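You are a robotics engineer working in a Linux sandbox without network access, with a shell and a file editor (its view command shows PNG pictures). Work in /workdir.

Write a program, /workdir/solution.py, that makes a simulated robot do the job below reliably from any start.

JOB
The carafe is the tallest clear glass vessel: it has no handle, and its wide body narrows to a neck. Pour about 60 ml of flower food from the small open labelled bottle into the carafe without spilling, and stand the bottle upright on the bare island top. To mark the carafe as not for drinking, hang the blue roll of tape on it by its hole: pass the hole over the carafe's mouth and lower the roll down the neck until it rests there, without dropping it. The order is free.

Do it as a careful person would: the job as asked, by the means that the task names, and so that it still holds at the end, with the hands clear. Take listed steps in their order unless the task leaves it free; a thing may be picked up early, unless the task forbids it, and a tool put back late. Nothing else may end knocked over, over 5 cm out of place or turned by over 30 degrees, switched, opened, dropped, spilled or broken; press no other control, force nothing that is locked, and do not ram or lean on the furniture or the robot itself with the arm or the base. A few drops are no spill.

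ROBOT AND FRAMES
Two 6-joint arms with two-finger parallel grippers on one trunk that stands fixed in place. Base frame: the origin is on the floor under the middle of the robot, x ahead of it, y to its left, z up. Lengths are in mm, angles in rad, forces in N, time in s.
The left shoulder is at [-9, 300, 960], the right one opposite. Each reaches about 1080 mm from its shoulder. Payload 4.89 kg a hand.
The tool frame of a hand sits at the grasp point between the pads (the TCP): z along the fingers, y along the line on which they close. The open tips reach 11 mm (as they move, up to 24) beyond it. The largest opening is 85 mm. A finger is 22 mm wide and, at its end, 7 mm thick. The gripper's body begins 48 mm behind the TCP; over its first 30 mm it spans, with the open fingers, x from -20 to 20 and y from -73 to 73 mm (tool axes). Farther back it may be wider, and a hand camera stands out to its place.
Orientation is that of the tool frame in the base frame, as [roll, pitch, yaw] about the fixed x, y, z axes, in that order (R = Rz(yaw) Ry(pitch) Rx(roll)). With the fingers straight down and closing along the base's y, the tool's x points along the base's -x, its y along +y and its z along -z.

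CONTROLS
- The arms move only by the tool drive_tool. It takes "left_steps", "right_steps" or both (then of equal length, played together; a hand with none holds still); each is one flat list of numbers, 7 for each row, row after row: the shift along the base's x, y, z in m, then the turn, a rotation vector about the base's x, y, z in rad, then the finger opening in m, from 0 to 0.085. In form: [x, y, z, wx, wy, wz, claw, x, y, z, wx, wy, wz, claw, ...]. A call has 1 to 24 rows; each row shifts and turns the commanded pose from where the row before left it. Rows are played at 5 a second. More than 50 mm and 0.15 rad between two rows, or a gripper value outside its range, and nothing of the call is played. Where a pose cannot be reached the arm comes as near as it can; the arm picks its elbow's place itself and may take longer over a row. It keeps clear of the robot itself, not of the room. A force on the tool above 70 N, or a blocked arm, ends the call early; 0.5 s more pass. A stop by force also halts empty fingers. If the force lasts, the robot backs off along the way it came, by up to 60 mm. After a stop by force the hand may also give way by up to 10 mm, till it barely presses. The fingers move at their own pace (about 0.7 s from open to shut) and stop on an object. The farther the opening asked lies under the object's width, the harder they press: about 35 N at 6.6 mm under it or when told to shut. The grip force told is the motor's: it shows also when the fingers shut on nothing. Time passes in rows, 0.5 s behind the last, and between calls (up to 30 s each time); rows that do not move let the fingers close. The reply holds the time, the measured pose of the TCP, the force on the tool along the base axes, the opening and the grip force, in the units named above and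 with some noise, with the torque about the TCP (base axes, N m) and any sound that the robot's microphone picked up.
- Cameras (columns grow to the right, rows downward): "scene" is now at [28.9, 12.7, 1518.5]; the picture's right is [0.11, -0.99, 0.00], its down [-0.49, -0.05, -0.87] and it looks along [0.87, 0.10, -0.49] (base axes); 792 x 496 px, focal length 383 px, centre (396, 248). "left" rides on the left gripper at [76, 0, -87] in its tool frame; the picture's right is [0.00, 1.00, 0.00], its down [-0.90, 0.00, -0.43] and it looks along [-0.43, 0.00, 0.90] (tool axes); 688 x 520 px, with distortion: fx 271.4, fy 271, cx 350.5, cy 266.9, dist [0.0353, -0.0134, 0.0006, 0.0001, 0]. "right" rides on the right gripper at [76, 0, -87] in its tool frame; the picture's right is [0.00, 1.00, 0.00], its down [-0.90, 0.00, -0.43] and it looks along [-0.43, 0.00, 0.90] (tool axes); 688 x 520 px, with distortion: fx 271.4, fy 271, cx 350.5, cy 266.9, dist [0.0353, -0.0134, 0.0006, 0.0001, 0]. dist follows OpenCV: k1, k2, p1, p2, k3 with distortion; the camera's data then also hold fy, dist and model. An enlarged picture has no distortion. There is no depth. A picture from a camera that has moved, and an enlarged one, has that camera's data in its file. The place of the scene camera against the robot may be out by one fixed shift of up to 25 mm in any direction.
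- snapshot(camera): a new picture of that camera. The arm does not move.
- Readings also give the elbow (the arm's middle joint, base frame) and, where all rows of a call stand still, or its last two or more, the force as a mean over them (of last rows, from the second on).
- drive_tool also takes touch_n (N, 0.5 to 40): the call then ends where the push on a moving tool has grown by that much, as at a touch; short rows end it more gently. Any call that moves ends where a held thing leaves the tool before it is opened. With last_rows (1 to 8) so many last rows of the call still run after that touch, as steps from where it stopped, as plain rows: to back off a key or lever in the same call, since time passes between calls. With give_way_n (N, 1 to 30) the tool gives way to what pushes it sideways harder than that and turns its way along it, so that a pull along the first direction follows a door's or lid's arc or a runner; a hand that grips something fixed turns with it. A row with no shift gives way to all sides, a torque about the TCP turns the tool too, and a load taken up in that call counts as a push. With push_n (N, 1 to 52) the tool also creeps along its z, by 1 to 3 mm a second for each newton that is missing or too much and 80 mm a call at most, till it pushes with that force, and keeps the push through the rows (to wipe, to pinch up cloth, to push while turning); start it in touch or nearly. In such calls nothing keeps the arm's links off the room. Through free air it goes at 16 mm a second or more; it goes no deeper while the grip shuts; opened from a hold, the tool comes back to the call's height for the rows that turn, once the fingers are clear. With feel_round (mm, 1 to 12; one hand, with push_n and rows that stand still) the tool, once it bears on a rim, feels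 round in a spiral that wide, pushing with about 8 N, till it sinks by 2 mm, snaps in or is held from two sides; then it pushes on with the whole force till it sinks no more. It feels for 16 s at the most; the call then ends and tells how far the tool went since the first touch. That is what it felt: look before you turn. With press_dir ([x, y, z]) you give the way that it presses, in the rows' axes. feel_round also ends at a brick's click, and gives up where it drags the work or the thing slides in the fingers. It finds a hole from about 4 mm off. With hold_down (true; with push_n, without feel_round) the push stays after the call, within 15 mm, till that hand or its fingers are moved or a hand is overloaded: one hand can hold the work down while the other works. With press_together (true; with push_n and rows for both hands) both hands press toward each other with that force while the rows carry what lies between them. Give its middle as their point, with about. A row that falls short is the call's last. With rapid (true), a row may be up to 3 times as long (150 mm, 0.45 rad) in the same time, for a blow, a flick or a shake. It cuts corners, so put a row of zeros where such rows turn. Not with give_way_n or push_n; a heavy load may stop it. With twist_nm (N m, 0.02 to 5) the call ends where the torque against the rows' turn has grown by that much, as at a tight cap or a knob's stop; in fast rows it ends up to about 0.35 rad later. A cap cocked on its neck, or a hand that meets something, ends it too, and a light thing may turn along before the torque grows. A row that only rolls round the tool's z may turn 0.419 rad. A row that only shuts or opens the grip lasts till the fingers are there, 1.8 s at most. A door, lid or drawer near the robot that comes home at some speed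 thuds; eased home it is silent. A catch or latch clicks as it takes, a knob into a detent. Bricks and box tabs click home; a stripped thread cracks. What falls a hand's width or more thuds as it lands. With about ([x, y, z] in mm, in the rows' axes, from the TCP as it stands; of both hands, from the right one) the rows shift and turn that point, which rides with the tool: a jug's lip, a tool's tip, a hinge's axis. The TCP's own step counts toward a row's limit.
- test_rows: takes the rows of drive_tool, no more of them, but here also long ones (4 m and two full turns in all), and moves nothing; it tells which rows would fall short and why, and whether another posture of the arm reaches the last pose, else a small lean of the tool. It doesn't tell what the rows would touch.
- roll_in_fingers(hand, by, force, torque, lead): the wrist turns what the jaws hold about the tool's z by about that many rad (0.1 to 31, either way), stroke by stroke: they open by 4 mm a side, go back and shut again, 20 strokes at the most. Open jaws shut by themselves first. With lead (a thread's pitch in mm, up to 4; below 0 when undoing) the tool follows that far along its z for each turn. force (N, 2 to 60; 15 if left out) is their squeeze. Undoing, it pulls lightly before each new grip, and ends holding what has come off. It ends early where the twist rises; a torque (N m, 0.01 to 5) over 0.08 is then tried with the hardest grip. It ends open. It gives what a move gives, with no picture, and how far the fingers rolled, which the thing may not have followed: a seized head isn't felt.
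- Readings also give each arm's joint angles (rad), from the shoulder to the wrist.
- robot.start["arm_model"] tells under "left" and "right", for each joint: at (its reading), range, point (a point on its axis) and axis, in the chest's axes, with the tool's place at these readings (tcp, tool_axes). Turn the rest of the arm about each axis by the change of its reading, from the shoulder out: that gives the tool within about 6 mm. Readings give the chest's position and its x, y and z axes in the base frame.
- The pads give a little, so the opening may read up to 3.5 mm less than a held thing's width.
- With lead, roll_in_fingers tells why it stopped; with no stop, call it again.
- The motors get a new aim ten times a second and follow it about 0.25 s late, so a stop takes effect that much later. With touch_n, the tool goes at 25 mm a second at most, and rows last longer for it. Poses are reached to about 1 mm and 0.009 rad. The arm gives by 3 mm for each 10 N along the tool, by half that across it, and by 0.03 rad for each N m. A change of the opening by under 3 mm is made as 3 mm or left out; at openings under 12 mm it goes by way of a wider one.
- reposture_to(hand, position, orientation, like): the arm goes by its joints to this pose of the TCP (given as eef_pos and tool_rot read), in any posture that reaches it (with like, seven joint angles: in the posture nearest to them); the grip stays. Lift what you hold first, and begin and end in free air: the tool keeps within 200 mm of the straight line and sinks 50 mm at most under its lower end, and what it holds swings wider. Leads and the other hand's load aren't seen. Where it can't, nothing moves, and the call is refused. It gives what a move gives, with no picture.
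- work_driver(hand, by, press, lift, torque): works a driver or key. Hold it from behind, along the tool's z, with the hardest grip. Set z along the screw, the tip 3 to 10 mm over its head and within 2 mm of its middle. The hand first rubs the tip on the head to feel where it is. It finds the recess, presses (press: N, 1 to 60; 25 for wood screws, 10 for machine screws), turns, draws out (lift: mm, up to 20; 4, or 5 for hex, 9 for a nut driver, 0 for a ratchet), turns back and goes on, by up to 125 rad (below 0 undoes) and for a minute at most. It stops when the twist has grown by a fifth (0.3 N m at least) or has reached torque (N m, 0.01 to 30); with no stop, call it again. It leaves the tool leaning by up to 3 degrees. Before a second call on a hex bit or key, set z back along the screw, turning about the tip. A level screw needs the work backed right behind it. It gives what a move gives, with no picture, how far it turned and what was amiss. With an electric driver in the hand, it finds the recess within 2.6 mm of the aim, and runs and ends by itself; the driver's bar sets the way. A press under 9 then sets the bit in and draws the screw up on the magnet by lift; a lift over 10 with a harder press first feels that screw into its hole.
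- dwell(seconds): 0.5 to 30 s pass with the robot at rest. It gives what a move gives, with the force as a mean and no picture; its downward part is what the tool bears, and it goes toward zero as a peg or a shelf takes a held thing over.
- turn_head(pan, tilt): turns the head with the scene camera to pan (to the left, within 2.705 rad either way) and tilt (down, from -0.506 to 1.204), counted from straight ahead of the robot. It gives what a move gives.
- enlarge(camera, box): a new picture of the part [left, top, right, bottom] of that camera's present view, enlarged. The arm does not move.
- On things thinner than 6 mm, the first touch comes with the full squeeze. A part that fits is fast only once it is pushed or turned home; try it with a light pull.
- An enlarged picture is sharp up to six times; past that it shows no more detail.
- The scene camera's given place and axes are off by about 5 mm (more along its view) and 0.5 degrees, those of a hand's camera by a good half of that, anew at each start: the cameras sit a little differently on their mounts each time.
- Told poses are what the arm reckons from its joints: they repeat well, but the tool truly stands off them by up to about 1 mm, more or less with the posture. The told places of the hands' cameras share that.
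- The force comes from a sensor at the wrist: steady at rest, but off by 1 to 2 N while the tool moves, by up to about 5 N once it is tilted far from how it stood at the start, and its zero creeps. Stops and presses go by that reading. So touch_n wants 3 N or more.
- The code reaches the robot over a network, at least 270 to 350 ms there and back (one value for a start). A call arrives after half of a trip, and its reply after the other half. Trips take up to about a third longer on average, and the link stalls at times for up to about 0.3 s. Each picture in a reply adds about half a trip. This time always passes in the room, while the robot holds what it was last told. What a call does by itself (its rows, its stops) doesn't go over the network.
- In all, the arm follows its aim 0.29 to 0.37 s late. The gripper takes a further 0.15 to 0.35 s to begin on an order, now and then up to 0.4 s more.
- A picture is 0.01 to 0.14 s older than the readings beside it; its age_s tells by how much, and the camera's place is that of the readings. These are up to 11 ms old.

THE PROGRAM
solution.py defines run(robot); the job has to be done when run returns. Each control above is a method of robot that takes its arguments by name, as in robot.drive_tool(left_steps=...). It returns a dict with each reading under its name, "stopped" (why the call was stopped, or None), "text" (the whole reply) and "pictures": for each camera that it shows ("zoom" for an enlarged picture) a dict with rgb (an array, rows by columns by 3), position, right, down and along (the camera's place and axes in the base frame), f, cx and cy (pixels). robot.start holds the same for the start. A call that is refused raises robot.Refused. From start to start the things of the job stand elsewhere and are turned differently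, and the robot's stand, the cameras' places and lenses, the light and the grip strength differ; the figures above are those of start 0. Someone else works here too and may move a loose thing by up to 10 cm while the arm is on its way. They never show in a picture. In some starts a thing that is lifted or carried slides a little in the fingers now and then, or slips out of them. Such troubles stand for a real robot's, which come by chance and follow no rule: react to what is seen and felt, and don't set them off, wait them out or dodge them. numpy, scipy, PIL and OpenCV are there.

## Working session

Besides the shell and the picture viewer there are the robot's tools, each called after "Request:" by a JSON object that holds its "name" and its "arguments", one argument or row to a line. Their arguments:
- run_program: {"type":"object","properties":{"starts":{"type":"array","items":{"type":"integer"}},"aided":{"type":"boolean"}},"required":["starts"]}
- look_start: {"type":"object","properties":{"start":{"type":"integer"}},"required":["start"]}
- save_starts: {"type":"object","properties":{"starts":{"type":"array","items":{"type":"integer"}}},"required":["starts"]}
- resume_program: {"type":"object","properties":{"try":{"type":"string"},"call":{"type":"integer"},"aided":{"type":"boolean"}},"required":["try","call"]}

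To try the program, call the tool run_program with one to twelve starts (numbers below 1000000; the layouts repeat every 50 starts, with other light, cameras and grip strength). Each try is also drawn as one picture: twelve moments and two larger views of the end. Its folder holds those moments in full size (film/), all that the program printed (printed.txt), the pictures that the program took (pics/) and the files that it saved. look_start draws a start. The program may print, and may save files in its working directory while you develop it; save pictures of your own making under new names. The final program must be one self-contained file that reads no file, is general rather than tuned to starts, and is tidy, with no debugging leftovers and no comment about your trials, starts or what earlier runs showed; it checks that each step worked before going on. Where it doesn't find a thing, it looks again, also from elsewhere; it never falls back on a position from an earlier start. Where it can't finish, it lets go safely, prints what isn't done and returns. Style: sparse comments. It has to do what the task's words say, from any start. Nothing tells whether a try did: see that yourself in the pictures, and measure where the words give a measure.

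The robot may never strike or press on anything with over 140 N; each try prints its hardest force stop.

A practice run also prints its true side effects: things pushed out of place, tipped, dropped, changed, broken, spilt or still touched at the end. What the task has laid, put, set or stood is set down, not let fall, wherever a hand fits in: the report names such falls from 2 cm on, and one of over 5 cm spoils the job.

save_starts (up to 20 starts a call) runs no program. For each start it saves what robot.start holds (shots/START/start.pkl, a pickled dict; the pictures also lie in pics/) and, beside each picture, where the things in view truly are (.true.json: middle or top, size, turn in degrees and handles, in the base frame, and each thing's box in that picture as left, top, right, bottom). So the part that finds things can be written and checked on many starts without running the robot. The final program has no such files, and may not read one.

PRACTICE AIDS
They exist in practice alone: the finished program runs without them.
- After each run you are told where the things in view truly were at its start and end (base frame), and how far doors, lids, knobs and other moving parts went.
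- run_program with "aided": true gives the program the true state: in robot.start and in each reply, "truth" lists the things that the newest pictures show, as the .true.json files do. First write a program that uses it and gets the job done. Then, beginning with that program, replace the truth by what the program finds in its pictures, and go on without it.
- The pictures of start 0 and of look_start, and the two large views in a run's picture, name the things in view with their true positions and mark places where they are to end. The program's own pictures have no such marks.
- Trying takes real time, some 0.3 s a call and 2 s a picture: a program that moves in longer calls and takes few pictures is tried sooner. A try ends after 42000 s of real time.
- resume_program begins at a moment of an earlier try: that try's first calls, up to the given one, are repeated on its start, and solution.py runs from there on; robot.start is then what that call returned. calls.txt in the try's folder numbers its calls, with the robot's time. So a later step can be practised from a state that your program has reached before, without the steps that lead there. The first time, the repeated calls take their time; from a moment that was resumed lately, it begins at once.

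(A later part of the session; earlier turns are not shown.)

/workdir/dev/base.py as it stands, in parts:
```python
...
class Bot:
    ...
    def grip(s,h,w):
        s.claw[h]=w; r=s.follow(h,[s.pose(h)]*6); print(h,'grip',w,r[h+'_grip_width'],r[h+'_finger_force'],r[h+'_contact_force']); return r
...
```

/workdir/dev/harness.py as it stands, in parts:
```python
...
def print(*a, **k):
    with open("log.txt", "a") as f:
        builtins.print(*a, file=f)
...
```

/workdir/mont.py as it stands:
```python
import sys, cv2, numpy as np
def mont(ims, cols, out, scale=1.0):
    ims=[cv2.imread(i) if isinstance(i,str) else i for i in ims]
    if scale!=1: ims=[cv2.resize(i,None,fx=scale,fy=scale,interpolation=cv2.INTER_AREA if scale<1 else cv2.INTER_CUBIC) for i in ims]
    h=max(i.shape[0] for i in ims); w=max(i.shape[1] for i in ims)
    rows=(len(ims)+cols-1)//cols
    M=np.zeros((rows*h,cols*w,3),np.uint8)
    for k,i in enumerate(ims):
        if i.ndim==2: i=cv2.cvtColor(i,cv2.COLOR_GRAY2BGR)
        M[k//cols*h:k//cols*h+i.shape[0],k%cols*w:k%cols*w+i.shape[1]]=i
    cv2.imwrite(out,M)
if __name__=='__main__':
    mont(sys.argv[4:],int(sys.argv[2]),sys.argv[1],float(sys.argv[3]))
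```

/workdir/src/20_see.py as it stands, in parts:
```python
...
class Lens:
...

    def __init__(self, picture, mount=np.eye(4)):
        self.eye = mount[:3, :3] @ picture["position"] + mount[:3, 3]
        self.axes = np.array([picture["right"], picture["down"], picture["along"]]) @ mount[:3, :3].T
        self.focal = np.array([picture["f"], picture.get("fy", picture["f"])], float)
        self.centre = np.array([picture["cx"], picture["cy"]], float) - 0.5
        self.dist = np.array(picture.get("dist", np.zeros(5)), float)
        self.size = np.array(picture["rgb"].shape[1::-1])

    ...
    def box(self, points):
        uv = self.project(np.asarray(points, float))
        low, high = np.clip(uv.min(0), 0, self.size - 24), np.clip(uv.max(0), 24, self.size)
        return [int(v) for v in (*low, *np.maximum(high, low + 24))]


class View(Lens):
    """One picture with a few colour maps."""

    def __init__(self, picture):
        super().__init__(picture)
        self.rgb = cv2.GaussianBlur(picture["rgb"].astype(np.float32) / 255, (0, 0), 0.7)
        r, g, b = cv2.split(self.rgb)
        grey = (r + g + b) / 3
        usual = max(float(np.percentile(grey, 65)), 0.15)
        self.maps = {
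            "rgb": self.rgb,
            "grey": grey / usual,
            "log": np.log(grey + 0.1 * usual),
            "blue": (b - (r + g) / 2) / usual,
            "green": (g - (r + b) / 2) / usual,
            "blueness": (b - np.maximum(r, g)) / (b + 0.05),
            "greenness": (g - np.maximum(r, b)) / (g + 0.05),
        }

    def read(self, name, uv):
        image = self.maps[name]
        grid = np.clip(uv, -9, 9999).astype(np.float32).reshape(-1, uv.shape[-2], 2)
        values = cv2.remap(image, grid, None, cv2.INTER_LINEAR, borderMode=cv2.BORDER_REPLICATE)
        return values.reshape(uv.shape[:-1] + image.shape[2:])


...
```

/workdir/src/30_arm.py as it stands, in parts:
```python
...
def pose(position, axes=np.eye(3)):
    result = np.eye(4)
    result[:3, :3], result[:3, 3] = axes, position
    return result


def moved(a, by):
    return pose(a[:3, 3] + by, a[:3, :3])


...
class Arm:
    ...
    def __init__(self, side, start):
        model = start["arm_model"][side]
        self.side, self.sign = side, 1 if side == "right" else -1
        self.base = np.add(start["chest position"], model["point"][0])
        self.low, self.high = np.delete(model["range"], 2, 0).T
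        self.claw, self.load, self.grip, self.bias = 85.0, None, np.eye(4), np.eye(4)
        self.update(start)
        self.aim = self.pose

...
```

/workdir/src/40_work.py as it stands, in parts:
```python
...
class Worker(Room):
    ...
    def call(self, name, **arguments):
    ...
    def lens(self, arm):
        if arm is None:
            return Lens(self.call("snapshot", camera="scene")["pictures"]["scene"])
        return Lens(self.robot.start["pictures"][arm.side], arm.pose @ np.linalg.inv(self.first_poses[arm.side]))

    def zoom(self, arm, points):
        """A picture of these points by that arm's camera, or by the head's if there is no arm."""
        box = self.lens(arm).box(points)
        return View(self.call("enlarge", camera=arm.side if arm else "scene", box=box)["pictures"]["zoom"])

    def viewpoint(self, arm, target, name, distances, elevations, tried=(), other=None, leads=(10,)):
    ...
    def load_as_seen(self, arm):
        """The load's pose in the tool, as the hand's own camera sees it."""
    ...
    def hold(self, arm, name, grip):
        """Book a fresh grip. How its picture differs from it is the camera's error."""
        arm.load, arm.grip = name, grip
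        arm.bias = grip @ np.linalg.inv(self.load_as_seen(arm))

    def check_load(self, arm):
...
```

```bash
cd /workdir && cat src/50_roll.py
```

```text
# ---------------------------------------------------------------- the roll of tape

WALL, INSIDE_EDGE, TIP_RADIUS = ROLL_R - HOLE_R + 1.3, 22.0, 44.0


class Hanging:
    """The hole barely passes the carafe's mouth, so no finger may be in it.

    The roll is first laid over the island's front edge by its wall, and then taken by its two faces.
    """

    def __init__(self, worker):
        self.w, self.arm, self.eyes = worker, worker.left, worker.right
        self.threaded = False

    def missing(self):
        return [] if "roll" not in self.w.shapes else ["the roll of tape does not hang on the carafe"]

    def held(self):
        return (self.arm.pose @ self.arm.grip)[:3, 3]

    def ledge(self):
        """A free place on the front edge, near the roll."""
        w, foot = self.w, self.held() if self.arm.load else self.w.things["roll"]
        along = np.cross(UP, w.inward)
        first = at_height(w.edge, w.top) + INSIDE_EDGE * w.inward - w.edge[1] * along

        def score(spot):
            free = min((w.gap_to(name, spot + 12 * UP) for name in ("carafe", "bottle") if name in w.things), default=999)
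            return min(free - ROLL_R, 90) - 0.1 * abs(spot[1] - foot[1])
        return best_of((first + y * along for y in np.arange(140, 440, 20)), score, 0, "lay the roll on the edge")

    def take_by_wall(self):
        w, arm = self.w, self.arm
        w.set_claw(arm, 46)
        height, radius = tip_reach(WALL) + 3, ROLL_R - WALL / 2

        def grasp(option, over):
            axes = tool(option[0], deg(90))
            return pose(w.things["roll"] + (height + over) * UP - option[1] * radius * axes[:, 1], axes)

        def score(option):
            gap = w.gap_along(arm, [grasp(option, 70), grasp(option, 0)], ("roll", "island"))
            return min(gap, 50) - 6 * abs(option[0] - option[1] * np.pi / 2)
        option = best_of(itertools.product(deg(np.arange(-120, 121, 20)), (1, -1)), score, -10, "take the roll")
        w.travel(arm, grasp(option, 60))
        w.confirm(arm, "roll", 12)
        w.move(arm, grasp(option, 28), step=10, touch_n=6)
        w.confirm(arm, "roll", 8)
        w.move(arm, grasp(option, 5), step=5, touch_n=4)
        touched = w.move(arm, grasp(option, -14), step=2, ramp=1, touch_n=4)
        top = arm.pose[2, 3] - tip_reach(arm.width)
        print("touch", touched, top)
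        if not touched or abs(top - w.top) > 12:
            raise Trouble("the fingers did not come down beside the roll's wall")
        w.top, w.things = top, {name: at_height(foot, top) for name, foot in w.things.items()}
        w.move(arm, grasp(option, 0), step=5)
        w.set_claw(arm, 0)
        if abs(arm.width - WALL) > 5:
            raise Trouble("the fingers missed the roll's wall")
        w.hold(arm, "roll", pose([0, option[1] * radius, arm.pose[2, 3] - top], np.diag([1, -1, -1])))
        w.move(arm, moved(arm.aim, 30 * UP), step=8)

    def lay_down(self, spot, heading):
        w, arm = self.w, self.arm
        w.travel(arm, arm.carrying(spot + 30 * UP, heading))
        w.check_load(arm)
        w.move(arm, arm.carrying(spot + 4 * UP, heading), step=6, touch_n=4)
        if not w.move(arm, arm.carrying(spot - 4 * UP, heading), step=1.5, ramp=1, touch_n=3):
            print("no touch")
        w.check_load(arm)
        w.note("roll", at_height(self.held(), w.top), 2.0)
        w.set_claw(arm, 44)
        w.let_go(arm)

    def lay_on_edge(self):
        w, arm = self.w, self.arm
        w.posture(arm, 1)
        w.locate(arm, "roll")
        if not w.edge_sure:
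            w.locate_edge(arm, self.ledge()[1])
        self.take_by_wall()
        self.lay_down(self.ledge(), bearing(w.inward) + np.sign(arm.grip[1, 3]) * np.pi / 2)

    def take_by_faces(self):
        w, arm, foot = self.w, self.arm, self.w.things["roll"]
        w.posture(arm, -1)
        w.set_claw(arm, 50)
        reach = TIP_RADIUS + tip_reach(ROLL_H)
        grasp = pose(foot + (ROLL_H / 2 + 0.5) * UP - reach * w.inward, tool(bearing(w.inward), 0, deg(90)))
        w.travel(arm, moved(grasp, -60 * w.inward))
        for short in (25, 0):
            view = w.zoom(arm, around(foot, 70, -10, 35))
            seen_at, _, seen = fit(view, roll_outline, foot, shifts=(X, Y, UP))
            print("   on the edge", seen_at - foot, seen)
            if seen < 0.6 or np.linalg.norm(seen_at - foot) > 9:
                w.doubt["roll"] = 60.0
                raise Trouble("the roll no longer lies where it was put")
            w.move(arm, moved(grasp, -short * w.inward), step=10)
        w.set_claw(arm, 0)
        if abs(arm.width - ROLL_H) > 4:
            raise Trouble("the fingers missed the roll's faces")
        across = (foot - arm.pose[:3, 3]) @ arm.pose[:3, :3]
        w.hold(arm, "roll", pose([across[0], -ROLL_H / 2, across[2]], turn([-np.pi / 2, 0, 0])))
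        w.move(arm, moved(arm.aim, 25 * UP), step=6)
        w.check_load(arm)

    def bring_over_mouth(self):
        """Bring the roll over the carafe and the other hand's camera over both. Gives the heading and the rim as seen."""
        w, arm, eyes = self.w, self.arm, self.eyes
        foot, high = w.things["carafe"], w.top + CARAFE_H + 65

        def stops(heading):
            aside = at_height(foot, high) - 140 * level(heading)
            places = (aside, at_height(foot, high), foot + SEAT_Z * UP, foot + SEAT_Z * UP - 70 * level(heading))
            return [arm.carrying(place, heading) for place in places]

        def score(heading):
            return min(w.gap_along(arm, stops(heading), ("carafe",)), 60) - 15 * abs(heading - bearing(foot - arm.base))
        heading = best_of(deg(np.arange(-90, 50, 10)), score, -5, "lower the roll over the carafe")
        aside, over = stops(heading)[:2]
        if self.held()[2] < w.top + 60:
            inward = moved(arm.aim, 55 * w.inward + 55 * UP)
            rise = [arm.aim, inward, moved(inward, (high - self.held()[2] - 55) * UP)]
            if w.gap_along(arm, rise, ("island",)) > 25:
                w.move(arm, *rise[1:], step=18)
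        w.travel(arm, aside)
        w.check_load(arm)
        w.posture(eyes, 1)
        w.travel(eyes, w.viewpoint(eyes, foot + CARAFE_H * UP, "carafe", (230, 280), (90, 82, 74, 66, 58, 50),
                                   other=arm.inverse(over)[0], leads=(10, 38)))
        view = w.zoom(eyes, around(foot, 65, CARAFE_H, CARAFE_H + 30))
        guess = find_carafe(view, near(foot, 25), w.top)
        rim, _, seen = fit(view, rim_outline, foot if guess is None else guess, shifts=(X, Y, UP), reach=5)
        print("   rim", rim, seen, "elevation", np.degrees(lean(unit(view.eye - foot - CARAFE_H * UP))))
        if seen < 0.6 or abs(rim[2] - w.top) > 15:
            w.doubt["carafe"] = 60.0
            raise Trouble("the carafe is not where it was")
        w.note("carafe", set_at(view, rim, w.top, CARAFE_H), 2.0)
        return heading, rim

    def offset(self, rim):
        """How far the hole's middle is from the mouth's, both taken from one picture."""
        w, held = self.w, self.held()
        view = w.zoom(self.eyes, around(w.things["carafe"], 65, held[2] - w.top, max(held[2] - w.top + ROLL_H, CARAFE_H)))
        hole, _, seen = fit(view, roll_outline, held, shifts=(X, Y, UP))
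        mouth, _, mouth_seen = fit(view, rim_outline, rim, reach=2.5)
        print("   offset", set_at(view, hole, held[2], ROLL_H) - set_at(view, rim, w.top, CARAFE_H), round(seen, 2), mouth - rim, round(mouth_seen, 2))
        if seen < 0.45:
            w.check_load(self.arm)
            raise Trouble("the roll is not seen over the carafe")
        if mouth_seen < 0.25:
            w.doubt["carafe"] = 60.0
            raise Trouble("the carafe's mouth is not seen in the roll's hole")
        mouth = mouth if mouth_seen > 0.6 and apart(mouth, rim) > 0.5 else rim
        return at_height(set_at(view, hole, held[2], ROLL_H) - set_at(view, mouth, w.top, CARAFE_H), 0)

    def sink(self, height, step):
        """Lower the roll till its under side is that high over the worktop. True if it touched before."""
        drop = self.w.top + height - self.held()[2]
        return drop < -0.5 and self.w.move(self.arm, moved(self.arm.aim, drop * UP), step=step, ramp=1, touch_n=3)

    def thread(self):
        w, arm = self.w, self.arm
        heading, rim = self.bring_over_mouth()
        foot = w.things["carafe"]
        w.move(arm, *(arm.carrying(foot + (CARAFE_H + over) * UP, heading) for over in (65, 25)), step=20)
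        w.check_load(arm)
        w.move(arm, arm.carrying(foot + (CARAFE_H + 6) * UP, heading), step=5, touch_n=4)
        for attempt in range(14):
            lead = 0.8 * (attempt > 2) * level(2.4 * attempt)
            for _ in range(4):
                miss = self.offset(rim) - lead
                if np.linalg.norm(miss) < 0.45:
                    break
                w.move(arm, moved(arm.aim, -0.8 * miss), step=3, ramp=1)
            if not (self.sink(CARAFE_H - 6, 1.0) or self.sink(CARAFE_H - ROLL_H - 4, 2.0) or self.sink(SEAT_Z + 9, 4.0)):
                self.sink(SEAT_Z - 8, 1.0)
            print("   sank to", self.held()[2] - w.top)
            if self.held()[2] < w.top + SEAT_Z + 8:
                return
            w.move(arm, moved(arm.aim, 2.5 * UP), step=2)
        raise Trouble("the roll does not pass the carafe's mouth")

    def release(self):
        w, arm = self.w, self.arm
        w.note("carafe", at_height(self.held(), w.top), 2.0)
        self.threaded = True
        w.let_go(arm)

    def check(self):
        """The roll has to lie round the neck, low down and level."""
        w, foot = self.w, self.w.things["carafe"]
        self.threaded = False
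        view = w.zoom(self.arm, around(foot, 75, SEAT_Z - 15, SEAT_Z + 45))
        seat, axis, seen = fit(view, roll_outline, foot + SEAT_Z * UP, shifts=(X, Y, UP), tilts=(X, Y), reach=10)
        print("   seat", seat - foot, np.degrees(axis), seen)
        if seen < 0.45 or np.linalg.norm(seat - foot - SEAT_Z * UP) > 15 or lean(axis) > deg(20):
            w.things.pop("roll", None)
            raise Trouble("the roll is not seen on the carafe's neck")
        w.shapes["carafe"] = CARAFE_WITH_ROLL
        del w.shapes["roll"]

    def work(self):
        w = self.w
        if w.doubt.get("carafe", 99) > 10:
            w.locate(self.eyes, "carafe")
        if not self.arm.load:
            w.park(self.eyes)
            self.lay_on_edge()
            self.take_by_faces()
        self.thread()
        self.release()
        self.check()

    def recover(self):
        w, arm = self.w, self.arm
        if not arm.load or arm.width < 8:
            w.let_go(arm)
        elif arm.flip > 0:
            self.lay_down(w.things["roll"], bearing(-arm.pose[:3, 0]))
        elif apart(self.held(), w.things["carafe"]) < 30:
            w.move(arm, moved(arm.aim, (w.top + CARAFE_H + 60 - self.held()[2]) * UP), step=4, touch_n=5)

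    def give_up(self):
        if self.arm.load:
            self.lay_down(self.ledge(), bearing(self.w.inward))
```

```bash
cd /workdir && cat src/60_pour.py src/70_run.py dev/harness.py dev/dry.py build.sh
```

```text
# ---------------------------------------------------------------- the flower food

DOSE, GRIP_Z, REST = 60.0, 65.0, 70.0


def tilt_that_leaves(millilitres):
    """The tilt, in degrees, at which one short pour leaves this much in the bottle."""
    return 93.0 + (90.0 - millilitres) / 8.5


class Pouring:
    """The right hand pours in short goes, while the left hand's camera watches the level in the carafe."""

    def __init__(self, worker):
        self.w, self.arm, self.eyes = worker, worker.right, worker.left
        self.fill, self.poured, self.origin, self.stood = None, 0.0, None, True
        self.way, self.tilt, self.steepest = None, 0.0, 0.0

    def missing(self):
        notes = [] if self.enough() else [f"only about {self.poured:.0f} ml of flower food are in the carafe"]
        return notes + ([] if self.stood else ["the bottle does not stand on the island again"])

    def enough(self):
        return self.poured > DOSE - 5

    def gauge_bottle(self, elevations):
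        w, arm, tried = self.w, self.arm, []
        for _ in range(3):
            foot = w.things["bottle"]
            w.travel(arm, w.viewpoint(arm, foot + 70 * UP, "bottle", (240, 300), elevations, tried))
            view = w.zoom(arm, around(foot, 42, 0, BOTTLE_H))
            seen_at, _, seen = fit(view, bottle_outline, foot, shifts=(X, Y, UP))
            fill = bottle_fill(view, seen_at) if seen > 0.5 else None
            print("   fill", fill, seen, seen_at - foot)
            if fill:
                return fill
            tried.append(view.eye)
        return None

    def take(self):
        w, arm = self.w, self.arm
        w.posture(arm, 1)
        w.set_claw(arm, 85)
        w.locate(arm, "bottle")
        self.fill = self.fill or self.gauge_bottle((45, 50))

        def grasp(option, short):
            axes = tool(*option)
            return pose(w.things["bottle"] + GRIP_Z * UP - short * axes[:, 2], axes)

        def score(option):
            path = [grasp(option, 130), grasp(option, 0), moved(grasp(option, 0), 60 * UP)]
            return min(w.gap_along(arm, path, ("bottle", "island")), 40) - 8 * abs(option[0] - toward) - 30 * abs(option[1] - deg(35))
        toward = bearing(w.things["bottle"] - arm.base)
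        option = best_of(itertools.product(toward + deg(np.arange(-70, 71, 10)), deg([35, 42, 28])), score, -10, "take the bottle")
        w.travel(arm, grasp(option, 130))
        for short in (65, 30, 0):
            w.confirm(arm, "bottle", 10)
            w.move(arm, grasp(option, short), step=10, touch_n=5)
        w.confirm(arm, "bottle", 10)
        w.set_claw(arm, 0)
        if abs(arm.width - 2 * BOTTLE_R + 2) > 6:
            w.set_claw(arm, 85)
            raise Trouble("the fingers missed the bottle")
        self.origin, self.stood = w.things["bottle"], False
        grip = np.linalg.inv(arm.pose) @ pose(self.origin)
        grip[1, 3] = 0
        w.hold(arm, "bottle", grip)
        w.move(arm, moved(arm.aim, 15 * UP), step=4)
        w.check_load(arm)
        w.move(arm, moved(arm.aim, 30 * UP), step=8)

    def tipped(self, tilt, way=None):
        """The tool pose with the bottle tipped sideways by that many degrees. From 60 on its lip is over the mouth."""
        heading, side = way or self.way
        toward = level(heading + side * np.pi / 2)
        back = np.clip(1 - tilt / 60, 0, 1)
        lip = self.w.things["carafe"] - (8 + 110 * back) * toward + (CARAFE_H + 28 + np.clip(82 - tilt, 0, 22) + 15 * back) * UP
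        axes = turn(deg(tilt) * np.cross(UP, toward))
        return pose(lip - axes @ (BOTTLE_H * UP + LIP_R * toward), axes) @ self.arm.carrying(np.zeros(3), heading)

    def tip_to(self, tilt):
        tilts = np.linspace(self.tilt, tilt, 15)
        self.tilt = max(self.tilt, tilt)
        self.w.move(self.arm, *(self.tipped(t) for t in tilts), step=20, swing=0.08, ramp=3)
        self.tilt = tilt

    def check_carafe(self):
        w, foot = self.w, self.w.things["carafe"]
        outline, z = (carafe_outline, 0) if "roll" in w.shapes else (roll_outline, SEAT_Z)
        view = w.zoom(self.eyes, around(foot, 75, 0 if z == 0 else z - 20, CARAFE_H if z == 0 else z + 45))
        seen_at, _, seen = fit(view, outline, foot + z * UP, shifts=(X, Y, UP))
        print("   carafe", seen_at - foot, seen)
        if seen < 0.4 or apart(seen_at, foot) > 14:
            w.doubt["carafe"] = 60.0
            raise Trouble("the carafe is not where it was")

    def bring_to_mouth(self):
        w, arm, eyes = self.w, self.arm, self.eyes
        if w.doubt.get("carafe", 99) > 10:
            w.locate(eyes, "carafe")
        foot = w.things["carafe"]
        w.park(eyes)

        def score(way):
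            gap = w.gap_along(arm, [self.tipped(t, way) for t in range(0, 111, 10)], ("carafe",))
            return min(gap, 50) - 10 * abs(way[0] - bearing(foot - arm.base) + 0.3 * way[1]) + 5 * way[1]
        self.way = best_of(itertools.product(deg(np.arange(-40, 91, 10)), (1, -1)), score, 0, "pour")
        w.travel(arm, self.tipped(0))
        w.check_load(arm)
        w.posture(eyes, -1)
        nearest = w.depth(foot) + 45
        w.travel(eyes, w.viewpoint(eyes, foot + 12 * UP, "carafe", max(nearest, 200) + 45 * np.arange(7), (0,),
                                   other=arm.inverse(self.tipped(90))[0]))
        self.check_carafe()
        self.tip_to(REST)

    def band(self):
        return self.w.zoom(self.eyes, around(self.w.things["carafe"], 55, -8, 45))

    def pour(self):
        w, arm = self.w, self.arm
        empty = self.band()
        for _ in range(10):
            w.check_load(arm)
            self.check_carafe()
            if self.steepest:
                tilt = self.steepest + np.clip((DOSE - self.poured) / 8.5, 0.4, 2.5)
            else:
                tilt = tilt_that_leaves((self.fill or 165) - DOSE + 10)
            self.steepest = tilt
            tilts = [*np.linspace(REST, tilt, 8)[1:], *[tilt] * 10, *np.linspace(tilt, REST, 6)[1:]]
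            w.play(arm, [self.tipped(t) for t in tilts])
            w.call("dwell", seconds=4)
            self.poured = carafe_fill(empty, self.band(), w.things["carafe"])[0]
            print("PULSE", self.fill, tilt, self.poured)
            if self.enough():
                return
        raise Trouble("too little comes out of the bottle")

    def put_back(self):
        w, arm = self.w, self.arm
        if self.tilt:
            self.tip_to(0)
        w.park(self.eyes)
        origin = self.origin + max(0.0, 60 - w.depth(self.origin)) * w.inward
        spots = [origin + (x, y, 0) for x in (0, -40, 40, -80) for y in (0, 40, 80) if 55 < w.depth(origin + x * X) < 300]

        def score(option):
            spot, heading = option
            down = arm.carrying(spot, heading)
            gap = w.gap_along(arm, [moved(down, 60 * UP), down, moved(down, -100 * down[:3, 2])], ("island",))
            return min(gap, 35) - 0.3 * apart(spot, origin) - 8 * abs(heading - bearing(spot - arm.base))
        spot, heading = best_of(itertools.product(spots or [origin], deg(np.arange(-60, 91, 15))), score, -30, "stand the bottle")
        w.travel(arm, arm.carrying(spot + 45 * UP, heading))
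        w.check_load(arm)
        w.move(arm, arm.carrying(spot + 7 * UP, heading), step=6, touch_n=4)
        if not w.move(arm, arm.carrying(spot - 12 * UP, heading), step=1.5, ramp=1, touch_n=4):
            raise Trouble("the bottle did not meet the worktop")
        print("   down at", (arm.pose @ arm.grip)[:3, 3] - spot)
        w.note("bottle", at_height((arm.pose @ arm.grip)[:3, 3], w.top), 3.0)
        w.set_claw(arm, 85)
        w.let_go(arm)
        w.move(arm, moved(arm.aim, -45 * arm.aim[:3, 2]))

    def work(self):
        w = self.w
        if not self.enough():
            if not self.arm.load:
                w.park(self.eyes)
                self.take()
            self.bring_to_mouth()
            self.pour()
        if self.arm.load:
            self.put_back()
        w.locate(self.arm, "bottle")
        self.stood = True
        left = self.gauge_bottle((55, 60))
        print("RESULT", self.fill, left, self.poured)

    def recover(self):
        if not self.arm.load or self.arm.width < 8:
            self.tilt = 0.0
            self.w.let_go(self.arm)
        elif self.tilt:
            self.tip_to(0)

    def give_up(self):
        if self.arm.load:
            self.put_back()
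            self.stood = True


# ---------------------------------------------------------------- the job

def worked(step, *arguments):
    try:
        step(*arguments)
    except Trouble as trouble:
        print("Trouble:", trouble)
        return False
    return True


def run(robot):
    worker = Worker(robot)
    worked(worker.survey)
    for name in ("bottle", "carafe"):
        worked(worker.locate, worker.right, name)
    tasks = Hanging(worker), Pouring(worker)
    for task in tasks:
        for _ in range(6):
            if worked(task.work):
                break
            worked(task.recover)
        else:
            worked(task.give_up)
    for arm in worker.arms:
        worked(worker.park, arm)
    missing = [words for task in tasks for words in task.missing()]
    print("Not done: " + "; ".join(missing) + "." if missing else "Done.")
# ---- development harness (never part of the final program)
import pickle
np.set_printoptions(precision=2, suppress=True, linewidth=200)
import builtins
def print(*a, **k):
    with open("log.txt", "a") as f:
        builtins.print(*a, file=f)
_call = Worker.call
_seen = {}
_count = [0]
_state = {"clock": 0}
def _logged(self, name, **arguments):
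    reply = _call(self, name, **arguments)
    _count[0] += 1
    _state.update({k: v for k, v in reply.items() if k != "pictures"})
    for key, picture in reply.get("pictures", {}).items():
        with open(f"p{_count[0]:03d}.pkl", "wb") as f:
            pickle.dump((picture, dict(_state), dict(self.things), [(a.load, a.grip) for a in self.arms]), f)
        print(f"  [{_count[0]}] picture", name, arguments.get("camera"), "t", _state["clock"])
    if reply.get("stopped"):
        print(f"  [{_count[0]}] stopped:", reply["stopped"][:150])
    for t in reply.get("truth", []):
        if t["name"] in ("carafe", "masking tape", "bottle of flower food"):
            now = (t["centre"], t.get("tilt"))
            if _seen.get(t["name"]) != now:
                _seen[t["name"]] = now
                print("      truth", t["name"], *now, "t", _state["clock"])
    return reply
Worker.call = _logged
_note = Worker.note
def _noted(self, name, foot, doubt):
    print("   note", name, foot, doubt)
    _note(self, name, foot, doubt)
Worker.note = _noted
def _dry(self):
    self.band(); self.w.check_load(self.arm); self.check_carafe(); self.poured = 60
Pouring.pour = _dry
_tip = Pouring.tip_to
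Pouring.tip_to = lambda self, tilt: _tip(self, min(tilt, 8))
#!/bin/sh
# usage: build.sh [extra dev files...]
cd /workdir; cat src/[0-9]*.py "$@" > solution.py; python3 -m py_compile solution.py && wc -l solution.py
```

```bash
cd /workdir && ./build.sh dev/harness.py && ls runs | tail -5
```

```text
1365 solution.py
015_start0
016_start0
017_start0
018_start0
019_start0
```

Request:
{"name": "run_program", "arguments": {
  "starts": [1],
  "aided": true
}}

```text
start 1: the program ran to its end; ended at 246 s after 121 calls; force stops 0; side effects: none; picture: runs/020_start1/film.png
truly, at the start (base frame, mm): bottle of flower food middle [790.0, -105.0, 974.0], turned 98.0 degrees; carafe middle [859.0, 3.0, 1025.0], turned -96.0 degrees; island top top [1060.0, 200.0, 900.0], turned -90.0 degrees; masking tape middle [750.0, 319.0, 912.0], turned -96.0 degrees
truly, at the end (base frame, mm): bottle of flower food middle [789.0, -104.0, 974.0], turned 106.0 degrees; carafe middle [859.0, 3.0, 1025.0], turned -96.0 degrees; island top top [1060.0, 200.0, 900.0], turned -90.0 degrees; masking tape middle [859.0, 3.0, 1065.0], turned -125.0 degrees
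truly, parts that move: kitchen scale tare button slides from 0 (shut) to 2 (open) mm: -0 at the start, -0 to -0 on the way, -0 at the end; top left island unit drawer slides from 0 (shut) to 475 (open) mm: 0 at the start, 0 to 0 on the way, 0 at the end; second left island unit drawer slides from 0 (shut) to 475 (open) mm: 0 at the start, 0 to 0 on the way, 0 at the end
```

```bash
cd /workdir && grep -v picture runs/020_start1/log.txt | cut -c1-150; cat runs/020_start1/printed.txt | tail -20
```

```text
      truth bottle of flower food [790.0, -105.0, 974.0] 0 t 2.2
      truth carafe [859.0, 3.0, 1025.0] 0 t 2.2
      truth masking tape [750.0, 319.0, 912.0] 0 t 2.2
   note bottle [ 799.77 -116.69  900.  ] 35.0
   note roll [760.45 308.36 900.  ] 35.0
   note bottle [ 787.46 -104.24  900.  ] 4.0
   note carafe [854.69   1.1  900.  ] 15.0
   note carafe [854.9    0.74 900.  ] 4.0
   note roll [752.54 319.31 900.  ] 4.0
   note roll [752.19 317.23 900.  ] 4.0
   note roll [752.53 317.73 900.  ] 4.0
  [22] stopped: stopped in row 9 (left hand): the force on the tool changed by as much as was asked; the commanded pose now lies on the row's line, as
touch True 899.9629721604862
      truth masking tape [753.0, 318.0, 913.0] 0 t 44.0
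   in hand roll 0.75 [ -3.14 -45.08  33.34] [  1.23   0.26 -57.28] 19.1
      truth masking tape [752.0, 318.0, 943.0] 1 t 46.7
      truth masking tape [625.0, 320.0, 943.0] 0 t 49.3
   in hand roll 0.73 [ -2.91 -45.02  33.51] [  1.13   0.31 -57.28] 19.1
      truth masking tape [625.0, 319.0, 917.0] 0 t 52.1
  [30] stopped: stopped in row 6 (left hand): the force on the tool changed by as much as was asked; the commanded pose now lies on the row's line, as
      truth masking tape [625.0, 320.0, 913.0] 0 t 54.2
   in hand roll 0.72 [ -3.09 -44.79  33.55] [  1.06   0.42 -57.28] 19.1
   note roll [625.3  319.82 899.96] 2.0
      truth masking tape [625.0, 320.0, 912.0] 0 t 56.6
   on the edge [ 7.68 -3.44  0.96] 1.0
   on the edge [ 7.76 -3.26  1.11] 0.9861111044883728
      truth masking tape [625.0, 320.0, 913.0] 0 t 84.0
   in hand roll 0.93 [ -2.86 -11.18  75.37] [-0.09 57.3   0.11] 24.9
      truth masking tape [625.0, 321.0, 938.0] 0 t 86.8
   in hand roll 0.92 [ -2.81 -11.37  75.36] [-0.14 57.3   0.18] 24.9
      truth masking tape [681.0, 321.0, 1227.0] 0 t 92.2
      truth masking tape [748.0, 91.0, 1227.0] 0 t 95.5
   in hand roll 0.96 [ -2.11 -11.31  74.59] [-0.06 57.29  0.35] 24.9
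   rim [861.87   2.71 897.67] 0.855555534362793 elevation 15.67388491347093
   note carafe [861.34   2.27 899.96] 2.0
      truth masking tape [861.0, 1.0, 1187.0] 0 t 105.3
      truth masking tape [861.0, 1.0, 1188.0] 0 t 105.3
   in hand roll 0.96 [ -2.14 -11.55  74.72] [-0.19 57.29  0.36] 24.9
      truth masking tape [862.0, 1.0, 1169.0] 0 t 107.9
   offset [  2.47  -1.34 256.55] 0.8 [-0.08  0.23  0.  ] 0.65
      truth masking tape [860.0, 3.0, 1168.0] 1 t 109.7
   offset [  0.63   0.06 255.74] 0.81 [ 0.22 -0.03  0.  ] 0.56
      truth masking tape [860.0, 3.0, 1169.0] 0 t 111.4
   offset [  0.74   0.08 256.01] 0.9 [0.13 0.03 0.  ] 0.55
      truth masking tape [859.0, 2.0, 1168.0] 0 t 113.3
   offset [ -0.55  -0.22 255.51] 0.88 [ 0.18 -0.03  0.  ] 0.57
      truth masking tape [859.0, 2.0, 1169.0] 0 t 115.1
      truth masking tape [859.0, 3.0, 1155.0] 0 t 118.7
      truth masking tape [859.0, 3.0, 1134.0] 0 t 121.9
      truth masking tape [859.0, 3.0, 1074.0] 0 t 126.1
  [67] stopped: stopped in row 12 (left hand): the force on the tool changed by as much as was asked; the commanded pose now lies on the row's line, a
      truth masking tape [859.0, 3.0, 1065.0] 0 t 129.3
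   sank to 152.75067794996983
   note carafe [858.93   3.52 899.96] 2.0
   seat [  3.8   -7.81 154.64] [-0.24  0.04 57.3 ] 1.0
   note bottle [ 791.36 -105.54  899.96] 4.0
   fill 149.09253322074383 0.8743480443954468 [-0.35  0.75 -1.77]
   note bottle [ 789.05 -103.96  899.96] 4.0
   note bottle [ 789.15 -103.87  899.96] 4.0
   note bottle [ 789.16 -103.94  899.96] 4.0
   note bottle [ 789.56 -103.62  899.96] 4.0
      truth bottle of flower food [790.0, -104.0, 974.0] 0 t 165.7
   in hand bottle 0.78 [53.65  2.15 41.5 ] [-46.89  -0.72 -32.92] 52.4
      truth bottle of flower food [790.0, -104.0, 988.0] 0 t 168.3
   in hand bottle 0.8 [54.05  2.21 41.13] [-46.95  -0.78 -32.84] 52.4
      truth bottle of flower food [790.0, -103.0, 1018.0] 0 t 170.8
      truth bottle of flower food [904.0, -119.0, 1142.0] 0 t 176.0
   in hand bottle 0.68 [54.66  1.66 40.31] [-47.66  -0.27 -31.8 ] 52.4
      truth bottle of flower food [904.0, -120.0, 1141.0] 0 t 181.1
   carafe [  6.12  -6.81 155.09] 0.9246411323547363
      truth bottle of flower food [886.0, -74.0, 1178.0] 69 t 186.3
   in hand bottle 0.74 [56.2   2.76 40.12] [-48.32  -1.42 -30.75] 52.4
   carafe [  6.19  -6.9  155.12] 0.9402714371681213
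      truth bottle of flower food [885.0, -73.0, 1178.0] 71 t 193.4
PULSE 149.09253322074383 91.93029020932426 34.84
   in hand bottle 0.76 [54.65  1.91 40.71] [-47.55  -0.92 -31.95] 52.4
   carafe [  6.28  -6.91 155.13] 0.938999354839325
      truth bottle of flower food [886.0, -74.0, 1177.0] 70 t 205.4
PULSE 149.09253322074383 94.43029020932426 58.290000000000006
      truth bottle of flower food [903.0, -119.0, 1142.0] 1 t 215.4
      truth bottle of flower food [903.0, -119.0, 1141.0] 1 t 219.8
      truth bottle of flower food [789.0, -103.0, 1019.0] 1 t 223.8
   in hand bottle 0.69 [53.87  2.12 40.99] [-46.95  -0.92 -32.82] 52.4
      truth bottle of flower food [790.0, -103.0, 981.0] 0 t 227.2
  [112] stopped: stopped in row 8 (right hand): the force on the tool changed by as much as was asked; the commanded pose now lies on the row's line, 
      truth bottle of flower food [789.0, -103.0, 974.0] 0 t 229.6
   down at [-0.3  -0.29  0.21]
   note bottle [ 789.26 -103.91  899.96] 3.0
      truth bottle of flower food [789.0, -104.0, 974.0] 0 t 231.4
   note bottle [ 786.99 -102.82  899.96] 4.0
   fill 88.54241207885633 0.8322921991348267 [ 0.78  0.51 -1.33]
RESULT 149.09253322074383 88.54241207885633 58.290000000000006
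Done.
```

View /workdir/runs/020_start1/film.png

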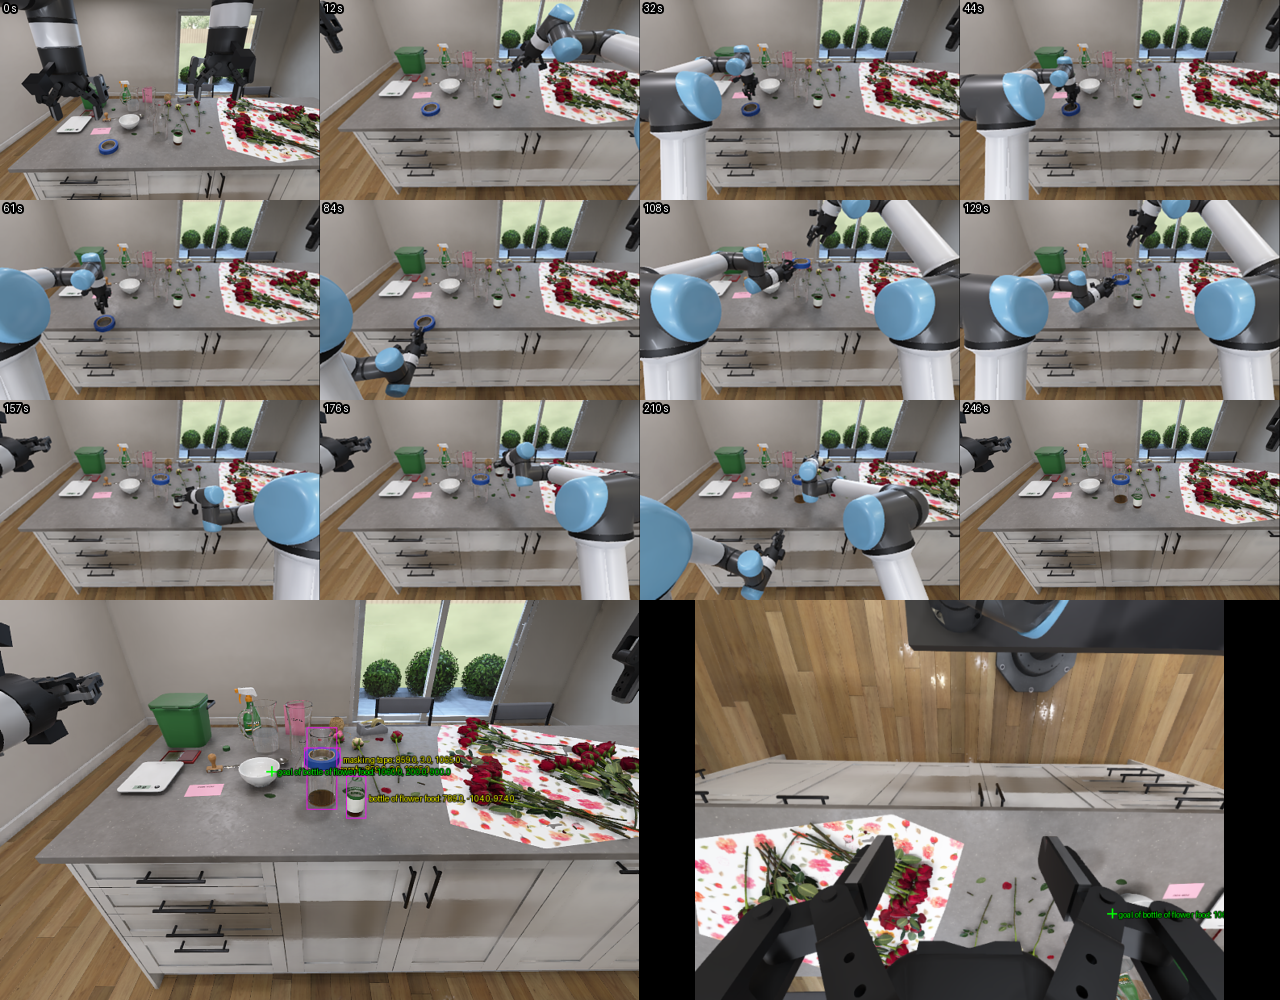

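```bash
cd /workdir && grep picture runs/020_start1/log.txt | tail -18; cat dev/pm.py dev/ld.py
```

```text
  [78] picture enlarge right t 152.8
  [80] picture enlarge right t 156.9
  [82] picture enlarge right t 159.9
  [84] picture enlarge right t 162.6
  [86] picture enlarge right t 165.7
  [88] picture enlarge right t 168.3
  [92] picture enlarge right t 176.0
  [94] picture enlarge left t 181.1
  [96] picture enlarge left t 186.3
  [97] picture enlarge right t 186.3
  [98] picture enlarge left t 186.3
  [101] picture enlarge left t 198.4
  [102] picture enlarge right t 198.4
  [103] picture enlarge left t 198.4
  [106] picture enlarge left t 210.2
  [110] picture enlarge right t 223.8
  [117] picture enlarge right t 237.8
  [119] picture enlarge right t 240.1
import sys,glob,pickle,cv2
sys.path.insert(0,'/workdir')
from mont import mont
d=glob.glob(f'/workdir/runs/{sys.argv[1]}*')[0]
ids=sys.argv[4:] or [f[-7:-4] for f in sorted(glob.glob(d+'/p[0-9]*.pkl'))]
ims=[]
for i in ids:
    im=pickle.load(open(f'{d}/p{int(i):03d}.pkl','rb'))[0]['rgb'][...,::-1].copy()
    cv2.putText(im,str(i),(8,34),0,1.2,(0,255,255),3); ims.append(im)
mont(ims,int(sys.argv[2]),'/workdir/v/m.png',float(sys.argv[3]))
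import glob,pickle,sys,os,time
sys.path.insert(0,'/workdir')
from mont import mont
exec(''.join(open(f).read() for f in sorted(glob.glob('/workdir/src/[0-9]*.py'))))
np.set_printoptions(precision=1,suppress=True,linewidth=200)
def LP(p): return pickle.load(open(p,'rb'))[0]
def truth_of(d):
    T={}
    for f in('truth','truth2'):
        for t in pickle.load(open(f'{d}/{f}.pkl','rb')): T[t['name'].split()[0]]=np.r_[(t.get('centre') or t['top'])[:2],900.]
    T['roll']=T['masking']
    return T
SURV=sorted(glob.glob('/workdir/runs/00[89]_*')+glob.glob('/workdir/runs/010_*'),key=lambda d:int(d.split('start')[1]))
def draw(view,outline,foot,axis=UP,im=None,col=(0,255,255)):
    im=(view.rgb[...,::-1]*255).astype(np.uint8).copy() if im is None else im
    F=tipping(axis)
    for l in outline((view.eye-foot)@F):
        for u in view.project(foot+l[0]@F.T): cv2.circle(im,(int(round(u[0])),int(round(u[1]))),1,col,-1)
    return im
def strip(views,foot,prof=None,tag=''):
    h=np.arange(-4,42,.1); parts=[cv2.resize((np.clip(wall_colours(v,foot,47.5,h,.8)*1.3,0,1)[::-1,:,::-1]*255).astype(np.uint8),(90,len(h))) for v in views]
    g=np.full((len(h),70,3),255,np.uint8); cv2.line(g,(30,0),(30,len(h)),(200,200,200))
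    if prof is not None: cv2.polylines(g,[np.c_[5+50*prof,np.arange(len(h))[::-1]].astype(np.int32)],False,(0,0,255),1)
    for z in range(0,42,5): cv2.putText(g,str(z),(52,int((42-z)*10)+4),0,.35,(0,0,0),1)
    im=np.hstack(parts+[g]); cv2.putText(im,tag,(2,16),0,.5,(0,255,255),2); return im
```

```bash
cd /workdir && python3 dev/pm.py 020 3 0.75 94 96 101 106 102 119
```

```text
(no output)
```

View /workdir/v/m.png

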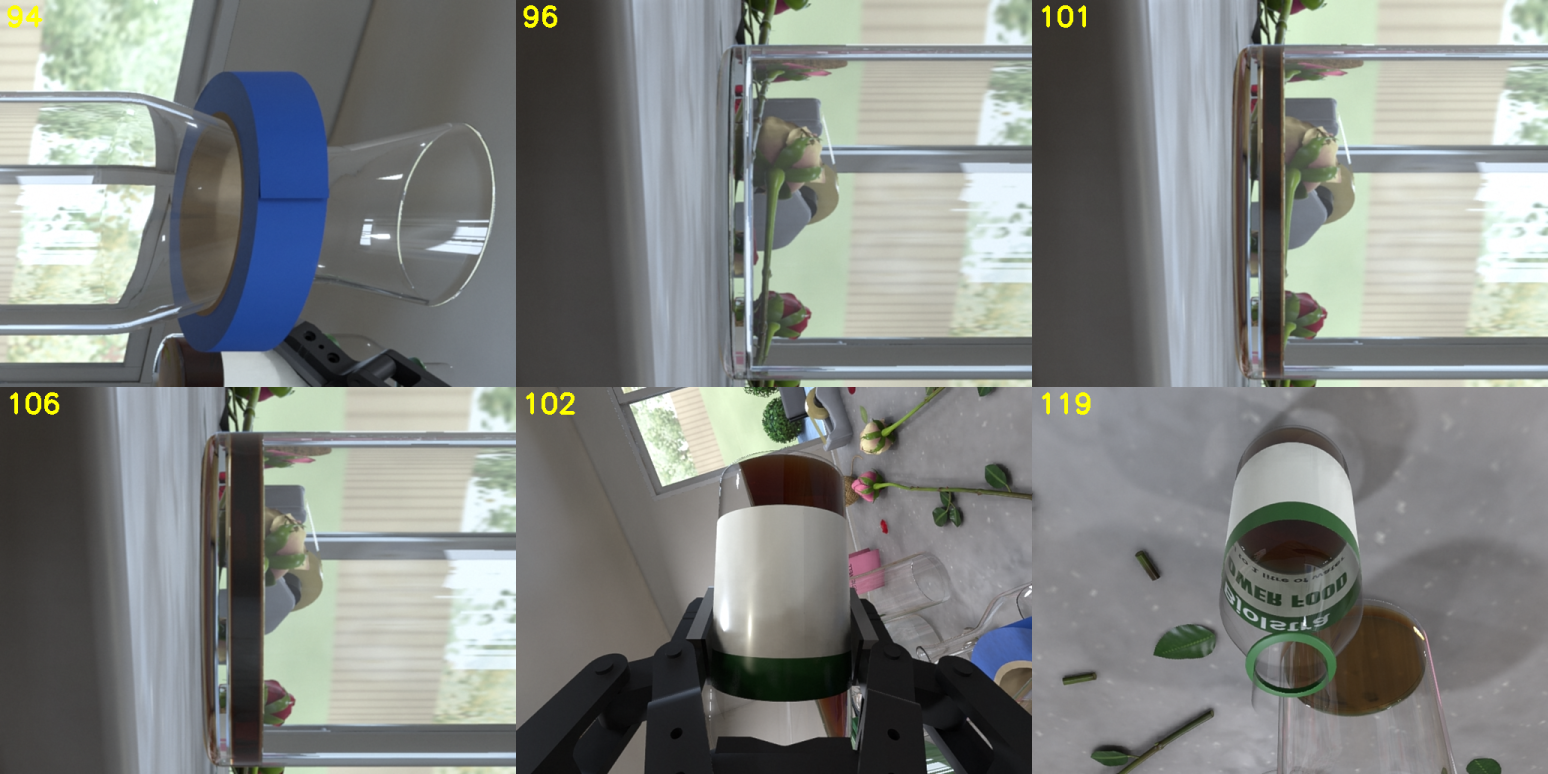

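```bash
cd /workdir && python3 - <<'E'
import re
def sub(f,a,b,n=1):
    s=open(f).read(); assert s.count(a)>=1,(f,a); open(f,'w').write(s.replace(a,b) if n==0 else s.replace(a,b,n))
sub('src/20_see.py','''    def __init__(self, picture):
        super().__init__(picture)
''','''    def __init__(self, picture, mount=np.eye(4)):
        super().__init__(picture, mount)
''')
sub('src/30_arm.py','''        self.claw, self.load, self.grip, self.bias = 85.0, None, np.eye(4), np.eye(4)
''','''        self.claw, self.load, self.grip = 85.0, None, np.eye(4)
        self.camera_shift, self.bias = np.zeros(3), np.eye(4)
''')
sub('src/40_work.py','''        box = self.lens(arm).box(points)
        return View(self.call("enlarge", camera=arm.side if arm else "scene", box=box)["pictures"]["zoom"])
''','''        reply = self.call("enlarge", camera=arm.side if arm else "scene", box=self.lens(arm).box(points))
        return View(reply["pictures"]["zoom"], pose(arm.pose[:3, :3] @ arm.camera_shift if arm else 0))
''')
sub('src/40_work.py','''        arm.bias = grip @ np.linalg.inv(self.load_as_seen(arm))
''','''        seen = self.load_as_seen(arm)
        shift = grip[:3, 3] - seen[:3, 3]
        if np.linalg.norm(arm.camera_shift + shift) > 16:
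            arm.grip, arm.bias = seen, np.eye(4)
        else:
            arm.camera_shift, arm.bias = arm.camera_shift + shift, grip @ np.linalg.inv(moved(seen, shift))
        print("   camera shift", arm.camera_shift)
''')
E
./build.sh dev/harness.py dev/dry.py
```

```text
1377 solution.py
```

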